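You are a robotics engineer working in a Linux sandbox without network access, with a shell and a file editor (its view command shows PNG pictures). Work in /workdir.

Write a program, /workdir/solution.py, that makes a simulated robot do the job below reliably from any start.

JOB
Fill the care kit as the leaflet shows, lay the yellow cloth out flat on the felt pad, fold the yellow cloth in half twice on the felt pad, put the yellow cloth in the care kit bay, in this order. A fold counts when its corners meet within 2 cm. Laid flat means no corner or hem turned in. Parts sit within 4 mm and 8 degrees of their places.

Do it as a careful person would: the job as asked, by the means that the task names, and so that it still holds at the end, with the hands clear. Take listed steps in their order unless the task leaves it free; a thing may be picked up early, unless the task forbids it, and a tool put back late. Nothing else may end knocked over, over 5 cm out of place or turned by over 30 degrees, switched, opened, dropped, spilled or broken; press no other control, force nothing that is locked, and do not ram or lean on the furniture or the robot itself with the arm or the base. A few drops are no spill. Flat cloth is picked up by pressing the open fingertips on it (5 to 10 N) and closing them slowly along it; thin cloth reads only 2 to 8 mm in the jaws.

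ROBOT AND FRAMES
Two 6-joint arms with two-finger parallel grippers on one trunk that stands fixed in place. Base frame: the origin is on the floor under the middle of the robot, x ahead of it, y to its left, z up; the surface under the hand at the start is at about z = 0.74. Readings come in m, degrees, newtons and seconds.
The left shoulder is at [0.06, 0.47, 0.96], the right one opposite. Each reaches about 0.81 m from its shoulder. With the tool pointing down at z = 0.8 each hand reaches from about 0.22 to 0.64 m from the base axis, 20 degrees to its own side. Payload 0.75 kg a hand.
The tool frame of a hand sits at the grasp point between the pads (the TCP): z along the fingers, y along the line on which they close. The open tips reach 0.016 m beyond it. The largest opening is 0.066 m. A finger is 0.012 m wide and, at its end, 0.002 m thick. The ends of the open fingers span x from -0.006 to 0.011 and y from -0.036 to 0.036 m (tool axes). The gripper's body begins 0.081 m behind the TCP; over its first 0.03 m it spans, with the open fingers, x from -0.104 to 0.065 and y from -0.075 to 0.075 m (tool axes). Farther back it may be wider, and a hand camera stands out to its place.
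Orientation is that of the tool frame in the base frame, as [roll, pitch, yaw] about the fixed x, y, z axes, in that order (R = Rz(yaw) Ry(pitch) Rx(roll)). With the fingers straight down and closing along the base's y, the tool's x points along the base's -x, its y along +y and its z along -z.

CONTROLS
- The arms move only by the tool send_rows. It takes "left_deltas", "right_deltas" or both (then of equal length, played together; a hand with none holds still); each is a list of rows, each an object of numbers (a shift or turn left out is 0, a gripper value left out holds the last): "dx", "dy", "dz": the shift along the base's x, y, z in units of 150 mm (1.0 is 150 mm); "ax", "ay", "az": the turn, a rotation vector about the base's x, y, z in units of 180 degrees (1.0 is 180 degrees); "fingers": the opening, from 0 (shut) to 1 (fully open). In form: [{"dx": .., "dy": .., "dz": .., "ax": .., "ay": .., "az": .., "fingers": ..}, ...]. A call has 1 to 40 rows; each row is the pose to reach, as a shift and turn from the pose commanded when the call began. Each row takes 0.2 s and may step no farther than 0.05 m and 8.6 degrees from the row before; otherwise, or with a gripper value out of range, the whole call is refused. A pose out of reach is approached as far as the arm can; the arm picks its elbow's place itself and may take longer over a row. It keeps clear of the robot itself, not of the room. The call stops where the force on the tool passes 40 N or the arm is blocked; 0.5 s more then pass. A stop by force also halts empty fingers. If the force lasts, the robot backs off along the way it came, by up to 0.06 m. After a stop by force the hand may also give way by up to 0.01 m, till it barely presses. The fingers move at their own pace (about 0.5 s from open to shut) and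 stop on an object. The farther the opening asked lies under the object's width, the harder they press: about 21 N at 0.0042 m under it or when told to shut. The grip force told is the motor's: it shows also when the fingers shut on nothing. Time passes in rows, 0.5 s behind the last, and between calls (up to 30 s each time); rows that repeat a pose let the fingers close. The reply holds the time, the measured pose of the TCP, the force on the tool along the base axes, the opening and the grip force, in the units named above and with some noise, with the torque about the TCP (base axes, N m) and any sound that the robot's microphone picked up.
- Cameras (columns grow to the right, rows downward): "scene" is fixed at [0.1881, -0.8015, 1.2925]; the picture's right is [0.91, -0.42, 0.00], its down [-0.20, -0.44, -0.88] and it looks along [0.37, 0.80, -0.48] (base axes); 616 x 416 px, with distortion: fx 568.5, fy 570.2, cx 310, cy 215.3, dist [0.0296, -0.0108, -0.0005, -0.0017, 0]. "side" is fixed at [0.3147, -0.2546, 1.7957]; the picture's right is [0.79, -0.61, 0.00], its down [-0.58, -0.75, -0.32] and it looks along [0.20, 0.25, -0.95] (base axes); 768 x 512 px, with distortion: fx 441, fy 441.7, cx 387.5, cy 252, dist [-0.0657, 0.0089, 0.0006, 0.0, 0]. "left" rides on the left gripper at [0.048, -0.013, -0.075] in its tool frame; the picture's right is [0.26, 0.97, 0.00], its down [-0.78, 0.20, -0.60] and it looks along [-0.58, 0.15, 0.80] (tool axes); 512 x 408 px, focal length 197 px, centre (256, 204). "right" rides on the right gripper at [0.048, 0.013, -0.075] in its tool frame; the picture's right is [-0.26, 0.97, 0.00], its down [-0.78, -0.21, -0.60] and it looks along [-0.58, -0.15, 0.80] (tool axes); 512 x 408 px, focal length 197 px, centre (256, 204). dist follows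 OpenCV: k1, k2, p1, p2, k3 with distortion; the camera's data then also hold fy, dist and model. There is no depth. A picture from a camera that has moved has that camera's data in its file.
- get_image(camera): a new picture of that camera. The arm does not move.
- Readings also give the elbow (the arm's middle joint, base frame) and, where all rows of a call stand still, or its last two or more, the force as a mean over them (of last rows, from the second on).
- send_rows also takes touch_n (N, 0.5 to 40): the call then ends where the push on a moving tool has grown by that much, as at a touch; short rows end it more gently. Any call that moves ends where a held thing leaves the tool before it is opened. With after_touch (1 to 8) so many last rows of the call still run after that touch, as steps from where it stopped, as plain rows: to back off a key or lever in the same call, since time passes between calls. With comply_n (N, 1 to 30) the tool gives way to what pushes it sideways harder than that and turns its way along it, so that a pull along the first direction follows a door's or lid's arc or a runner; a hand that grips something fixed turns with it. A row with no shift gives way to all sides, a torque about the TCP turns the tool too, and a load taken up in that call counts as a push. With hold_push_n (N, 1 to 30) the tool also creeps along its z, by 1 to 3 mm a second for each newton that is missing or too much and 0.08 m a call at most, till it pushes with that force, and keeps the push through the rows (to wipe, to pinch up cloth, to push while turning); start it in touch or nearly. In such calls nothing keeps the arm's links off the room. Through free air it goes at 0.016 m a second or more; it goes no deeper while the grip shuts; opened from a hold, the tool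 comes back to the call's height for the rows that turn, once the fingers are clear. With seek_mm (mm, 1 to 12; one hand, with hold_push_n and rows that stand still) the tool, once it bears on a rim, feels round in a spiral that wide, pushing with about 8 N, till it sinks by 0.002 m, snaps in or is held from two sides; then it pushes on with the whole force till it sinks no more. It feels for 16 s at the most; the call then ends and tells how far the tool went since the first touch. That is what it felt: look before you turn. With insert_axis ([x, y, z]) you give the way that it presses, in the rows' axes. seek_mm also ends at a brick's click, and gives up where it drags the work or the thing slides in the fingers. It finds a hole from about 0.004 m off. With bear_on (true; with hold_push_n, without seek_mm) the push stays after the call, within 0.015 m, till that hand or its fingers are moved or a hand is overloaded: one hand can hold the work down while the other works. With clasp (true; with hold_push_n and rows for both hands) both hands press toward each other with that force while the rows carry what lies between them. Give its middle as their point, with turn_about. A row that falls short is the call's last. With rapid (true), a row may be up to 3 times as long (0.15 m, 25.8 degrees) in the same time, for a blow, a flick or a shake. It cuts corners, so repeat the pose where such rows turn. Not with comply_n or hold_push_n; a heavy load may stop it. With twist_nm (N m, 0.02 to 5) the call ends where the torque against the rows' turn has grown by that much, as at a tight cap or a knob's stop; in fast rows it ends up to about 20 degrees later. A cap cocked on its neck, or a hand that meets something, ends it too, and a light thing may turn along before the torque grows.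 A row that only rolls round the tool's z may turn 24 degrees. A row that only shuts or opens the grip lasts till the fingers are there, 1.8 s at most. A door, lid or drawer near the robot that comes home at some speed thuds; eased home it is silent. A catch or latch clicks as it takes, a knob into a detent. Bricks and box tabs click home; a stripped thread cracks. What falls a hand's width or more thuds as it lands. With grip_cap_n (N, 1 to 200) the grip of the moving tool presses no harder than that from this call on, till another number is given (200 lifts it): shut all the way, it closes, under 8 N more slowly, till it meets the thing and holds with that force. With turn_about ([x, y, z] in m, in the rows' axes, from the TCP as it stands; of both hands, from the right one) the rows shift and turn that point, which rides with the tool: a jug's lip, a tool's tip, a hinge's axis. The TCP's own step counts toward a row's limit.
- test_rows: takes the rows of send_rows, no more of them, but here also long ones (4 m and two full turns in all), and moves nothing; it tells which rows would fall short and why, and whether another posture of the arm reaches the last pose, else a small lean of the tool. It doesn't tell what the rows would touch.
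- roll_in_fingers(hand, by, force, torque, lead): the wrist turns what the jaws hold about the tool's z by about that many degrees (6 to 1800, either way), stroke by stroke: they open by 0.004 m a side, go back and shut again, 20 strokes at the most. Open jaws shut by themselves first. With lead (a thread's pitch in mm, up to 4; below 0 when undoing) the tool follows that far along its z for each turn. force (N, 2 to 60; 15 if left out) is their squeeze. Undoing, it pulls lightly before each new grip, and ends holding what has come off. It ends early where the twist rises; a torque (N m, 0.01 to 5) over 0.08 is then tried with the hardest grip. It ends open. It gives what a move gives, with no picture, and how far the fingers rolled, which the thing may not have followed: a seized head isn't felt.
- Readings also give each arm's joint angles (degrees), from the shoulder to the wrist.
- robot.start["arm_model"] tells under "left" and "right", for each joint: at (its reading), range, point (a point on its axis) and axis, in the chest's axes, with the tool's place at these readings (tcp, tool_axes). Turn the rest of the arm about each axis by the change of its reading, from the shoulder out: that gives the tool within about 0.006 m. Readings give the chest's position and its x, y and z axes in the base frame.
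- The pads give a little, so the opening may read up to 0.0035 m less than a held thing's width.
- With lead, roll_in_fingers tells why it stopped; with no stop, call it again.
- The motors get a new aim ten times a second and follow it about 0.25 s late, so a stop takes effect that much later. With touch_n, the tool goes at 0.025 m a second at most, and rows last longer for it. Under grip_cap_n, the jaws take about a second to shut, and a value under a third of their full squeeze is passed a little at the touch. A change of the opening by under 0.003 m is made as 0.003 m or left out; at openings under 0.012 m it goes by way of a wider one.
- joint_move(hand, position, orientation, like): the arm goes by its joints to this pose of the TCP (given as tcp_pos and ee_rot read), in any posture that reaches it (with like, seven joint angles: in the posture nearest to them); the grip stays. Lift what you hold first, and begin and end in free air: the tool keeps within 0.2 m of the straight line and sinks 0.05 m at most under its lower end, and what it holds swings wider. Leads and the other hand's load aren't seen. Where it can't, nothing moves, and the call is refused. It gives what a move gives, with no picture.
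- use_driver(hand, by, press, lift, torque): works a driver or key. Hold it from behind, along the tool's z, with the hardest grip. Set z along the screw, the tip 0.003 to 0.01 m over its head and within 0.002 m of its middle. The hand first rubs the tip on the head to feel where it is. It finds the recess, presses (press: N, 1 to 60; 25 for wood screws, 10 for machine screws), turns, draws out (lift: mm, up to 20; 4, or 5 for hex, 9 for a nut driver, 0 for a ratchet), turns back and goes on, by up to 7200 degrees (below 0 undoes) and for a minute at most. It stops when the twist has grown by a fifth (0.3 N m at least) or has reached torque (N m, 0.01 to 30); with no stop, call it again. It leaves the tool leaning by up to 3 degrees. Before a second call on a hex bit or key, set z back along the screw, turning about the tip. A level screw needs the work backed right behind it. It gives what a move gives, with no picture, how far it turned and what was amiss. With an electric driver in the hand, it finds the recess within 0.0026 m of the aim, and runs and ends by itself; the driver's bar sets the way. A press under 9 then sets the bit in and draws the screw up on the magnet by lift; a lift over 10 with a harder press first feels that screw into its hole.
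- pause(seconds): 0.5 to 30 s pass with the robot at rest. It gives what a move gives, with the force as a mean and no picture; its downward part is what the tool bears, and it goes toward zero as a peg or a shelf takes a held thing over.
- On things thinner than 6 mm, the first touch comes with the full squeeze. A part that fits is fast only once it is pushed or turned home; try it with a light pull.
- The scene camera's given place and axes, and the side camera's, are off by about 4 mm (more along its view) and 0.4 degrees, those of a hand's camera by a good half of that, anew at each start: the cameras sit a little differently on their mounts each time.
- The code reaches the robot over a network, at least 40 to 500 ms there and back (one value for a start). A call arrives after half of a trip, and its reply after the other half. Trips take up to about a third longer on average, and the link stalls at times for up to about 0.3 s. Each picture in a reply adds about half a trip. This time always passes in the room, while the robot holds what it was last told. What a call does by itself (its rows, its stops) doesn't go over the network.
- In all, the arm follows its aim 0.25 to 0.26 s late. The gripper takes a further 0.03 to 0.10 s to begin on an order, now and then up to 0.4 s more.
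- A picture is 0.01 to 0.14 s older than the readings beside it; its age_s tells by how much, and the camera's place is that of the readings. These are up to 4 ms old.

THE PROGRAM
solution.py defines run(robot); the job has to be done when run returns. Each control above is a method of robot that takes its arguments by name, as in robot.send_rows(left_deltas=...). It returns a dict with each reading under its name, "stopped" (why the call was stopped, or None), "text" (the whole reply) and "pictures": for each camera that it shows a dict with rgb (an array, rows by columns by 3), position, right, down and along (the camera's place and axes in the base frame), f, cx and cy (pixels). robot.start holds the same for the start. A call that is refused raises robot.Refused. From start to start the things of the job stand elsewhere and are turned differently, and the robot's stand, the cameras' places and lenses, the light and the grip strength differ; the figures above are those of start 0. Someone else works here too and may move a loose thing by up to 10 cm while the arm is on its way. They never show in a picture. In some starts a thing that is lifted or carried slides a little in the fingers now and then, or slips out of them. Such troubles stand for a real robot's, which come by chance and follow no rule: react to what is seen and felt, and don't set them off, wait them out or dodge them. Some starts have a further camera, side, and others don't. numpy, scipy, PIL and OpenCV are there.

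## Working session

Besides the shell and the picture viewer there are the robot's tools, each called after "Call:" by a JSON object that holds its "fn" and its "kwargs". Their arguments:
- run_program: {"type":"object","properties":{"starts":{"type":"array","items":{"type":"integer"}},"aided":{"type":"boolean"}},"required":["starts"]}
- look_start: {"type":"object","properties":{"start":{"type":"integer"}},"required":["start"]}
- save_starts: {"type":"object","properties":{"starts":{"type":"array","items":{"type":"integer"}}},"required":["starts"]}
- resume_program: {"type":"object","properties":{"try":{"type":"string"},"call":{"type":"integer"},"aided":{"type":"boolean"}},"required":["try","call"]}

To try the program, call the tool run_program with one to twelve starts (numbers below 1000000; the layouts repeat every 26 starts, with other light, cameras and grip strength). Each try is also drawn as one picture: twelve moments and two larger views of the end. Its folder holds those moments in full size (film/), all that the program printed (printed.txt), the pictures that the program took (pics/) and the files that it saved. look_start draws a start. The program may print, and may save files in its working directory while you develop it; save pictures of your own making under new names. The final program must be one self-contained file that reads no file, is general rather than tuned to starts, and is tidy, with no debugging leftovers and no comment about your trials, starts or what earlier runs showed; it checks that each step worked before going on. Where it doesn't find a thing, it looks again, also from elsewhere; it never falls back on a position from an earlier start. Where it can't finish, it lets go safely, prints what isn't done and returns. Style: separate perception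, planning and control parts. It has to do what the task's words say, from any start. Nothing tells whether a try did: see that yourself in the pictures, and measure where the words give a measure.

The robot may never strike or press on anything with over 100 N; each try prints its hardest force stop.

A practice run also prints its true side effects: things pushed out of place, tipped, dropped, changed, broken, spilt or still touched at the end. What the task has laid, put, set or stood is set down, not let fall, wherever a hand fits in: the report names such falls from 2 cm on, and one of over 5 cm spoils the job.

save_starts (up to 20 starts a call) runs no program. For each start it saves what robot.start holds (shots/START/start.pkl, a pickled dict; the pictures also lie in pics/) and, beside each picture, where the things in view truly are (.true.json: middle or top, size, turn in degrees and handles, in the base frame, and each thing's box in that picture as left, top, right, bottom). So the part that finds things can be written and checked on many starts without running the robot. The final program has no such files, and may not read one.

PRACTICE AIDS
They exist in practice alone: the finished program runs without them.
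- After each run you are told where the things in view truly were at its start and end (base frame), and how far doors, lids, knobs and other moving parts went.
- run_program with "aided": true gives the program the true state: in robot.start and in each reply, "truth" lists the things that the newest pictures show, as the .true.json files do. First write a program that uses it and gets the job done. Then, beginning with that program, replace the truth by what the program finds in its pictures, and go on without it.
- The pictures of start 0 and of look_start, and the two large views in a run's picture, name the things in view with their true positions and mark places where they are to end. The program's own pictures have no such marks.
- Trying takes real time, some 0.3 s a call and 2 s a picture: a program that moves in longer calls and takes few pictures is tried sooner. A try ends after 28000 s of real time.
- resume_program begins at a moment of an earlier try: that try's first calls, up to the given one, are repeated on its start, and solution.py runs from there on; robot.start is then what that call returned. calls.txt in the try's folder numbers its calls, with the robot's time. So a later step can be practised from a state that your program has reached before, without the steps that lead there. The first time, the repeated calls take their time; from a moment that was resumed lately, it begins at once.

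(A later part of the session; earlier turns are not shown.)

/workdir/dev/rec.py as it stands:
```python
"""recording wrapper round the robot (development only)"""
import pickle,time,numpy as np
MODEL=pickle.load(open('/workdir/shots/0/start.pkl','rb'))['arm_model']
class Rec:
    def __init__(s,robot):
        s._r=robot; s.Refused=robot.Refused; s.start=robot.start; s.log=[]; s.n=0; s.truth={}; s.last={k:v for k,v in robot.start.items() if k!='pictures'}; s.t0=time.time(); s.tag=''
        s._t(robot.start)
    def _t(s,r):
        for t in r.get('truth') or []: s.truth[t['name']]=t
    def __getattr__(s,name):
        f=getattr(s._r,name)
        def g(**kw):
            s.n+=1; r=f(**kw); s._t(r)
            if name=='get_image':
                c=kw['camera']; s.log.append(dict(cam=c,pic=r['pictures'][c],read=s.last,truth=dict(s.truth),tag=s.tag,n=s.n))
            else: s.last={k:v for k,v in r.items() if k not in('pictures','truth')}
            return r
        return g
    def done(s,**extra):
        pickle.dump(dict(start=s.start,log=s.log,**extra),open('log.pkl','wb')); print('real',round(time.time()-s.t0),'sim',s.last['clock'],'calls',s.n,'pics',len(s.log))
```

View /workdir/view/a.png

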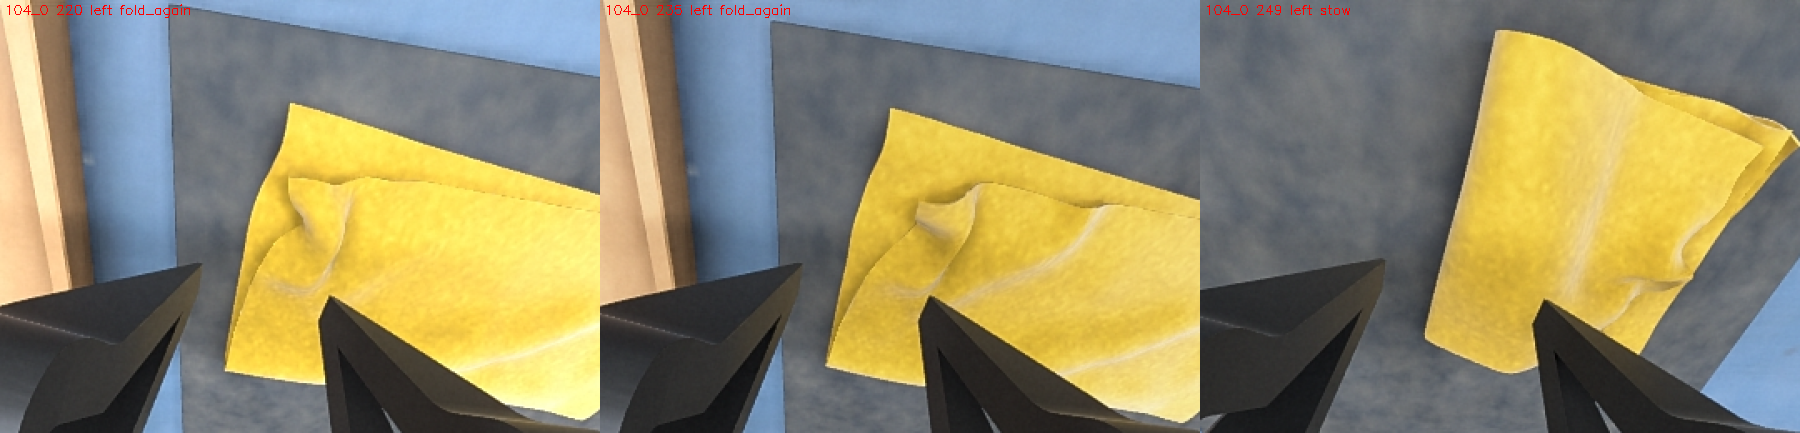

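```bash
cd /workdir/dev; wc -l src/*.py; cat build.py; cat cz.py; cat m_c1.py; cat m_r.py
```

```text
   196 src/a_geometry.py
   295 src/b_models.py
   606 src/c_perception.py
   156 src/c_sight.py
   203 src/d_planning.py
   286 src/d_zcloth.py
   160 src/e_control.py
   173 src/e_zcloth.py
   157 src/f_job.py
   251 src/g_cloth.py
  2483 total
"""usage: build.py [dev main file]  -> dev/lib.py (always) and solution.py"""
import glob,sys
src=''.join(open(f).read() for f in sorted(glob.glob('/workdir/dev/src/[a-z]_*.py')))
open('/workdir/dev/lib.py','w').write(src)
if len(sys.argv)>1:
    open('/workdir/solution.py','w').write(src if sys.argv[1]=='final' else open('/workdir/dev/'+sys.argv[1]).read())
"""cloth pipeline helpers (development only)"""
import sys; sys.path.insert(0,'/workdir/dev')
import lib
from lib import *
from rec import *
import traceback,ck
STATE={}
def truth():
    r=STATE['r']; t=r.truth.get('yellow cloth')
    return t
def corners(): return np.array(truth()['own_corners'])
def SHOW(c,views,size=300,half=.21):
    r=STATE['r']; v=views[-1]
    m=c.middle if c.found else v.on_level(np.array([256,115.]),FELT)
    g=np.stack(np.meshgrid(np.linspace(m[1]+half,m[1]-half,size),np.linspace(m[0]+half,m[0]-half,size)),-1)[...,::-1]; g=np.dstack([g,np.full((size,size),FELT)])
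    im=np.clip(sample(v.rgb,v.project(g))*.85,0,255).astype(np.uint8).copy()
    px=lambda p:tuple(np.round([(m[1]+half-p[1])/2/half*(size-1),(m[0]+half-p[0])/2/half*(size-1)]).astype(int).tolist())
    if c.found:
        for p in c.outline[c.cut][::4]: cv2.circle(im,px(p),0,(255,0,255),-1)
        for k in c.corners:
            if k.flaw<2.5: cv2.putText(im,f'{k.flaw:.1f}',px(k.point-k.inward*.02+[-.005,.015,0]),0,.4,(0,255,0) if k.flaw<1 else (255,255,255),1)
    t=truth()
    if t:
        for k in corners(): cv2.circle(im,px(k),2,(255,0,0),-1)
    cv2.putText(im,f"{r.n} {r.tag} {c.area/.0784:.2f} {t and t['lies_open']}",(2,12),0,.42,(255,60,60),1)
    cv2.imwrite(f'show_{r.n:04d}.png',im[...,::-1])
lib.SHOW=SHOW
def TRUE(p):
    if not truth(): return None
    d=p-corners(); d=d[np.argmin(np.linalg.norm(d,axis=1))]; return (d*1000).round().astype(int).tolist()
lib.TRUE=TRUE
def wrapped(cls,name):
    f=getattr(cls,name)
    def g(s,*a,**k):
        r=STATE['r']; r.tag=name; lib.LOG(f'[{r.n}] t={r.last["clock"]:.0f} {name}'); return f(s,*a,**k)
    setattr(cls,name,g)
for n in 'lower_hem take_lowest take_apex take_neighbour lay_flat slide fold_once fold_again put_down stow'.split():
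    if hasattr(ClothWork,n): wrapped(ClothWork,n)
def main(body,run=None,n=None):
    def run_(robot):
        r=STATE['r']=Rec(robot)
        if run: J=ck.load(r,run,n)
        else: J=Job(r)
        if not hasattr(J,'W'): J.W=ClothWork(J)
        try: body(J,J.W,r)
        except Exception: print(traceback.format_exc()[-500:])
        ck.save(J,r); r.done()
    return run_
def quick_survey(J):
    tray = J.find_landmark("tray", J.right, [(0.53, -0.08), (0.5, 0.1), (0.55, -0.3)])
    for view in ((0.28, 60, 0), (0.30, -50, 20), (0.33, 0, 40)): J.look_at(J.right, tray, *view)
    for view in ((0.32, 0, 15), (0.30, -40, 35)): J.look_at(J.left, tray, *view)
    pad = J.find_landmark("pad", J.left, [(0.55, tray[1] + 0.32), (0.55, 0.4), (0.5, 0.15)])
    views=[J.look_at(J.left, pad, *view) for view in ((0.30, 60, 0), (0.30, -60, 10), (0.33, 20, 30))]
    J.scene.find("leaflet", views)
def spread(groups=None):
    K=corners(); D=cdist(K,K); return np.sort(D[np.triu_indices(4,1)]*1000).round().astype(int).tolist()
def rel():
    K=corners(); return ((K-K[0])*1000).round().astype(int).tolist(), round(float(K[0,2]),3), spread()
lib.REL=lambda: truth() and (truth()["lies_open"],*rel()[::2])
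def close(J,W,r,tag,at,d=.2):
    r.tag=tag; W.view(J.left,np.array(at),d)
def cloth_loop(J,W,r,steps=16,until=1e9):
    for k in range(steps):
        if r.last['clock']>until: LOG('TIME',lib.REL()); return
        try:
            if W.step(): LOG('DONE',r.last['clock'],rel()); return
        except Mishap as e:
            LOG('MISHAP',e)
            try: W.put_down()
            except Mishap as e: LOG('MISHAP2',e); return
        ck.save(J,r,quiet=True)
_st=Pinches.stretch
def _stretch(s,*a):
    v=_st(s,*a); r=STATE['r']; t=r.tag; r.tag='hang'; r.get_image(camera='scene'); r.tag=t; lib.LOG('  span',round(v,3)); return v
Pinches.stretch=_stretch
import sys; sys.path.insert(0,'/workdir/dev')
from cz import *
def body(J,W,r):
    if not J.scene.things: quick_survey(J); ck.save(J,r)
    cloth_loop(J,W,r,16,480)
run=main(body)
import sys; sys.path.insert(0,'/workdir/dev')
from cz import *
def snap():
    r=STATE['r']; t=r.tag; r.tag='snap'; r.get_image(camera='scene'); r.tag=t; LOG('  snap',(corners()*1000).round().astype(int).tolist())
lib.SNAP=snap
def body(J,W,r):
    cloth_loop(J,W,r,4,1e9)
run=main(body,'102_start0',143)
```

```bash
cd /workdir/dev; cat src/g_cloth.py
```

```text
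# ======================================================================================
# The job: the cloth
# ======================================================================================


class ClothWork:
    """Looks at the cloth, takes the one step that its state asks for, and looks again.

    `stage` is the last state that was seen on the pad: None, or the number of folds."""

    def __init__(self, job):
        self.job, self.scene = job, job.scene
        self.left, self.right = self.arms = job.arms
        self.hands = Pinches(job.scene, job.travel)
        self.around, self.stage, self.unravelled, self.flattened, self.drawn = None, None, 0, 0, False

    @property
    def pad(self):
        pose = self.scene.things["pad"].pose
        return upright(*pose.p[:2], FELT, wrap(pose.yaw, np.pi))

    @property
    def bay(self):
        pose = self.scene.things["tray"].pose @ upright(*BAY.centre, BAY.bottom)
        return upright(*pose.p, wrap(pose.yaw, np.pi / 2))

    def on_pad(self, x=0.0, y=0.0, yaw=0.0):
        """A pose relative to where the middle of the flat cloth's near hem is to lie."""
        return self.pad @ upright(*(np.array([0.014 + x, 0.016 + CLOTH_SIDE / 2 + y]) - PAD.solids[0].half), 0, yaw)

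    def off_pad(self, cloth):
        """A shift toward where all of the cloth is well on the pad, first away from the tray; none if it lies on it."""
        points, half = self.pad.local(cloth.outline)[:, :2], np.array(PAD.solids[0].half)
        if (np.abs(points) < half - 0.001).all():
            return np.zeros(3)
        ahead, aside = np.maximum(0, 0.012 - half - points.min(0)) - np.maximum(0, points.max(0) + 0.012 - half)
        return self.pad.R @ [ahead * (aside < 0.03), aside, 0]

    def view(self, arm, target, distance):
        """A view from above, square to the table, with the other hand blanked out."""
        other = self.job.other(arm)
        turn = -15 - bearing(target - arm.kin.shoulder) / DEG if arm is self.left else 0
        view = self.job.look_at(arm, target, distance, turn, -5, alone=other not in self.hands.grips)
        view.hide_arm(other)
        return view

    def look(self, around, distance=0.5):
        """The cloth, from as many views as it takes to see all of it."""
        views, places = [], [around, self.pad.p, self.pad.p - [0.22, 0, 0], self.bay.p]
        while places and len(views) < 5:
            place = places.pop(0)
            arm = self.right if place[1] < self.bay.p[1] + 0.07 else self.left
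            arm = self.job.other(arm) if arm in self.hands.grips else arm
            views.append(self.view(arm, place, distance))
            cloth = Cloth(views, self.scene)
            if cloth.found and (not cloth.cut.any() or self.hands.grips or len(views) == 5):
                SHOW(cloth, views)
                return cloth
            if cloth.found:
                places.insert(0, cloth.outline[cloth.cut].mean(0))
        raise Mishap("the cloth is not found")

    def step(self):
        """Tells whether the cloth lies folded in the bay, and otherwise brings it a step nearer to that."""
        if self.around is None:
            self.around = self.pad.p
            self.scene.table_edge = table_edge(self.view(self.left, self.pad.p - [0.25, 0, 0], 0.4))
        cloth = self.look(self.around, 0.5 if self.stage is None else 0.36)
        self.around, folds = cloth.middle, cloth.folds()
        if folds is None or (folds > 0 and (self.stage is None or folds > self.stage + 1)):
            self.stage = None
            self.open_up(cloth)
        elif folds == 0 and self.stage != 0 and self.off_pad(cloth).any():
            self.slide(cloth, self.off_pad(cloth))
        elif folds == 2 and cloth.beyond(self.bay, BAY.half) < 0.012:
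            return True
        else:
            self.stage = folds
            (self.fold_once, self.fold_again, self.stow)[folds](cloth)
        return False

    def lay(self, lay, wish):
        """Lifts the cloth, draws it taut if both hands hold it, and lays it down in the lane nearest to a wished one."""
        hands, both = self.hands, len(self.hands.grips) == 2
        span = np.clip(hands.span - 0.005, 0.12, 0.3) * both
        lane = lay.lane(self.scene, self.arms, hands.grips, span, wish)
        self.around = lane.apply([np.mean(lay.area, axis=0)[0], 0, 0])
        top = lay.stops(lane, hands.grips, span)[0]
        hands.carry([halfway(hands.now(), top), top], pace=0.035)
        if both:
            span = hands.stretch(self.left, self.right)
            lane = lay.lane(self.scene, self.arms, hands.grips, span, wish)
            hands.carry(lay.stops(lane, hands.grips, span)[:1])
        self.job.link.call("pause", seconds=0.5)
        hands.carry(lay.stops(lane, hands.grips, span)[1:])
        return lane

    def put_down(self):
        """Lets go of the cloth, after lowering it if it hangs."""
        hands = self.hands
        for arm in [arm for arm in hands.grips if not hands.holds(arm)]:
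            hands.release(arm, push=0)
            self.job.park(arm)
        with suppress(Mishap):
            if any(spot.p[2] > FELT + 0.15 for spot in hands.now().values()):
                self.lay(TRIANGLE if len(hands.grips) == 2 else TRAIL, self.on_pad(-0.06))
        with suppress(Mishap):
            if any(spot.p[2] > FELT + 0.04 for spot in hands.now().values()):
                hands.carry([{arm: spot.raised(FELT + 0.03 - spot.p[2]) for arm, spot in hands.now().items()}])
        hands.release(*hands.grips, push=0)

    def slide(self, cloth, shift):
        """One stroke that draws the flat cloth along, by the edge or the corner that leads."""
        box, sides = cloth.box()
        way = unit(box.R.T @ shift)
        handle = way / np.max(np.abs(way[:2]) / (sides / 2 - 0.025))
        start = box.apply(handle - way * 0.035 * np.abs(np.sin(2 * bearing(way))))
        stroke = unit(shift) * min(np.linalg.norm(shift) + 0.01, 0.15)
        LOG("  slide", start.round(3), shift.round(3), round(box.yaw / DEG))
        self.hands.slide(self.left, cloth, start, start + stroke)
        self.around = cloth.middle + stroke

    # ---- laying it out

    def open_up(self, cloth):
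        """Draws a nearly flat cloth back, which unrolls what is turned under; lays it by two open corners; or unravels it."""
        nearly_flat = cloth.area > 0.85 * CLOTH_SIDE ** 2
        if nearly_flat and self.scene.from_tray(cloth.outline).min() < -0.005:
            return self.slide(cloth, self.off_pad(cloth) * [0, 1, 0] + [0, 0.02, 0])
        pair = near_corners(cloth, self.right, self.left, self.scene)
        leeway = min(cloth.outline[:, 0].min() - max(self.scene.table_edge, 0.19) - 0.02, 0.09)
        if nearly_flat and not self.drawn and leeway > 0.04 and all(corner.flaw < 1.3 for corner in cloth.quadrangle()[::3]):
            self.drawn = True
            return self.slide(cloth, np.array([-leeway, 0, 0]))
        if pair and self.flattened < 3:
            self.flattened += 1
            self.hands.pinch(pair)
            return self.lay_flat()
        self.unravelled, self.flattened = self.unravelled + 1, 0
        self.hands.pinch({self.left: first_pinch(cloth, self.left, self.scene, self.unravelled)})
        for _ in range(3):
            self.take_lowest()
            self.take_apex()
            if self.take_neighbour():
                return self.lay_flat()
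        raise Mishap("no two neighbouring corners are found")

    def take_lowest(self):
        """Trails the cloth down from the left hand; the right hand takes the end that lands first."""
        self.job.park(self.right)
        for limit in (1.3, np.inf):
            lane = self.lay(TRAIL, upright(0.28, 0, TABLE, 82 * DEG))
            corner = self.look(lane.apply([0.08, 0, 0]), 0.28).tip(-lane.R[:, 0])
            LOG("  tip", lane.local(corner.point).round(2), round(corner.flaw, 1), round(pinch_cost(self.right, corner, self.scene), 1))
            if corner.flaw <= limit and pinch_cost(self.right, corner, self.scene) < 25:
                break
            self.job.park(self.right)
        self.hands.pinch({self.right: corner})

    def take_apex(self):
        """Lays the cloth down from any two points; the left hand takes the corner that comes to lie open."""
        lane = self.lay(TRIANGLE, self.on_pad(-0.06))
        self.hands.release(self.left)
        corner = apex(self.look(lane.apply([0.15, 0.03, 0]), 0.36), lane, tip_of(self.right.pose), self.left, self.scene)
        self.hands.pinch({self.left: corner}, turn=135 * DEG)

    def take_neighbour(self):
        """Lays the hem down that hangs from the left hand; the right hand takes its other corner, if it lies open."""
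        lane = self.lay(SLANT, self.on_pad(0, -0.12, 55 * DEG))
        self.hands.release(self.right, push=0)
        spot = self.hands.now()[self.left]
        self.hands.carry([{self.left: spot.shifted(lane.R @ [0.11, 0, -0.025])}])
        cloth = self.look(spot.p - 0.1 * lane.R[:, 0] - 0.05 * UP, 0.28)
        corner = neighbour(cloth, tip_of(self.left.pose), self.right, self.scene)
        if corner:
            self.hands.pinch({self.right: corner})
        return corner is not None

    def lay_flat(self):
        self.drawn = False
        self.lay(FLAT, self.on_pad())
        self.hands.release(*self.arms)

    # ---- folding it

    def fold_once(self, cloth):
        """Lifts the near corners, lays half of the cloth down again, and brings them down on the other two."""
        right, _, _, left = cloth.quadrangle()
        if pinch_cost(self.right, right, self.scene) > 12:
            outward = (pinch_spot(right, self.scene).p - self.right.kin.shoulder) * [1, 1, 0]
            return self.slide(cloth, -unit([1, 0.5, 0]) * max(0.01, 1.3 * (np.linalg.norm(outward) - 0.71)))
        self.hands.pinch({self.right: right, self.left: left})
        span = self.hands.span + 0.005
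        lane = HALF.lane(self.scene, self.arms, self.arms, span, self.on_pad(0.01, 0.01))
        self.around = lane.apply([0.07, 0, 0])
        for shortest in (0.262, 0.256, 0.256):
            if SNAP:
                for stop in HALF.stops(lane, self.arms, span): self.hands.carry([stop]); SNAP()
            else: self.hands.carry(HALF.stops(lane, self.arms, span))
            if hem := self.lower_hem(lane, shortest):
                self.hands.carry(ONTO_HEM.stops(hem, self.arms, span), pace=0.015)
                LOG("  over", REL())
                return self.hands.release(*self.arms)
        raise Mishap("the lower corners don't lie open")

    def lower_hem(self, lane, shortest):
        """The lane at the middle of the hem that lies; None unless the left hand's camera sees both corners open."""
        below, aim = {}, self.left.pose.R
        for arm, side, turn, lean, tilt in ((self.left, 1, -85, -28, 5), (self.right, -1, -60, 40, 15)):
            self.hands.turn(self.left, lane.R @ rot_y(tilt * DEG) @ tool_rotation(turn * DEG, lean * DEG))
            view = self.scene.look(self.left)
            view.hide_arm(self.right)
            below[arm] = Cloth([view], self.scene).corner_near(lane.apply([0, side * CLOTH_SIDE / 2, 0]), 0.06)
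        self.hands.turn(self.left, aim)
        LOG("  below", [corner and ((lane.local(corner.point) * 1000).round().tolist(), round(float(corner.flaw), 1), TRUE(corner.point)) for corner in below.values()])
        if not all(corner and corner.flaw < 1.4 for corner in below.values()):
            return None
        hem = below[self.right].point - below[self.left].point
        middle = below[self.left].point + hem / 2
        return upright(*middle[:2], FELT, bearing(hem) + np.pi / 2) if np.linalg.norm(hem) > shortest else None

    def fold_again(self, cloth):
        """Scoops up the right end of the strip, and turns it over onto the left end."""
        start, stops = arch(cloth, self.scene)
        self.hands.scoop(self.left, cloth, start, 1.3 * DEG)
        self.hands.carry([{self.left: stop} for stop in stops])
        self.hands.release(self.left, gap=0.03, outward=-1)
        self.around = (cloth.middle + stops[-1].p) / 2

    # ---- stowing it

    def stow(self, cloth):
        """Scoops up the last crease, and draws the folded cloth after it toward the bay and over its rim."""
        near, far = (corner.point for corner in cloth.quadrangle()[:2])
        inward = unit(np.cross(UP, far - near))
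        start = nip(self.scene.ground((near + far) / 2 + inward * BITE), bearing(inward))
        arm, stops = drag(start, self.bay, self.right, self.left, self.hands.obstacles)
        LOG("  stow", arm.hand, [self.bay.local(stop.p).round(3).tolist() for stop in stops])
        self.hands.scoop(arm, cloth, start, 3 * DEG, gap=2 * BITE)
        self.hands.carry([{arm: stop} for stop in stops], pace=0.015)
        self.hands.release(arm, gap=0.03, push=2)
        self.around = stops[-1].apply([CLOTH_SIDE / 4 - BITE, 0, 0])


SNAP = None


def SHOW(cloth, views):
    pass
```

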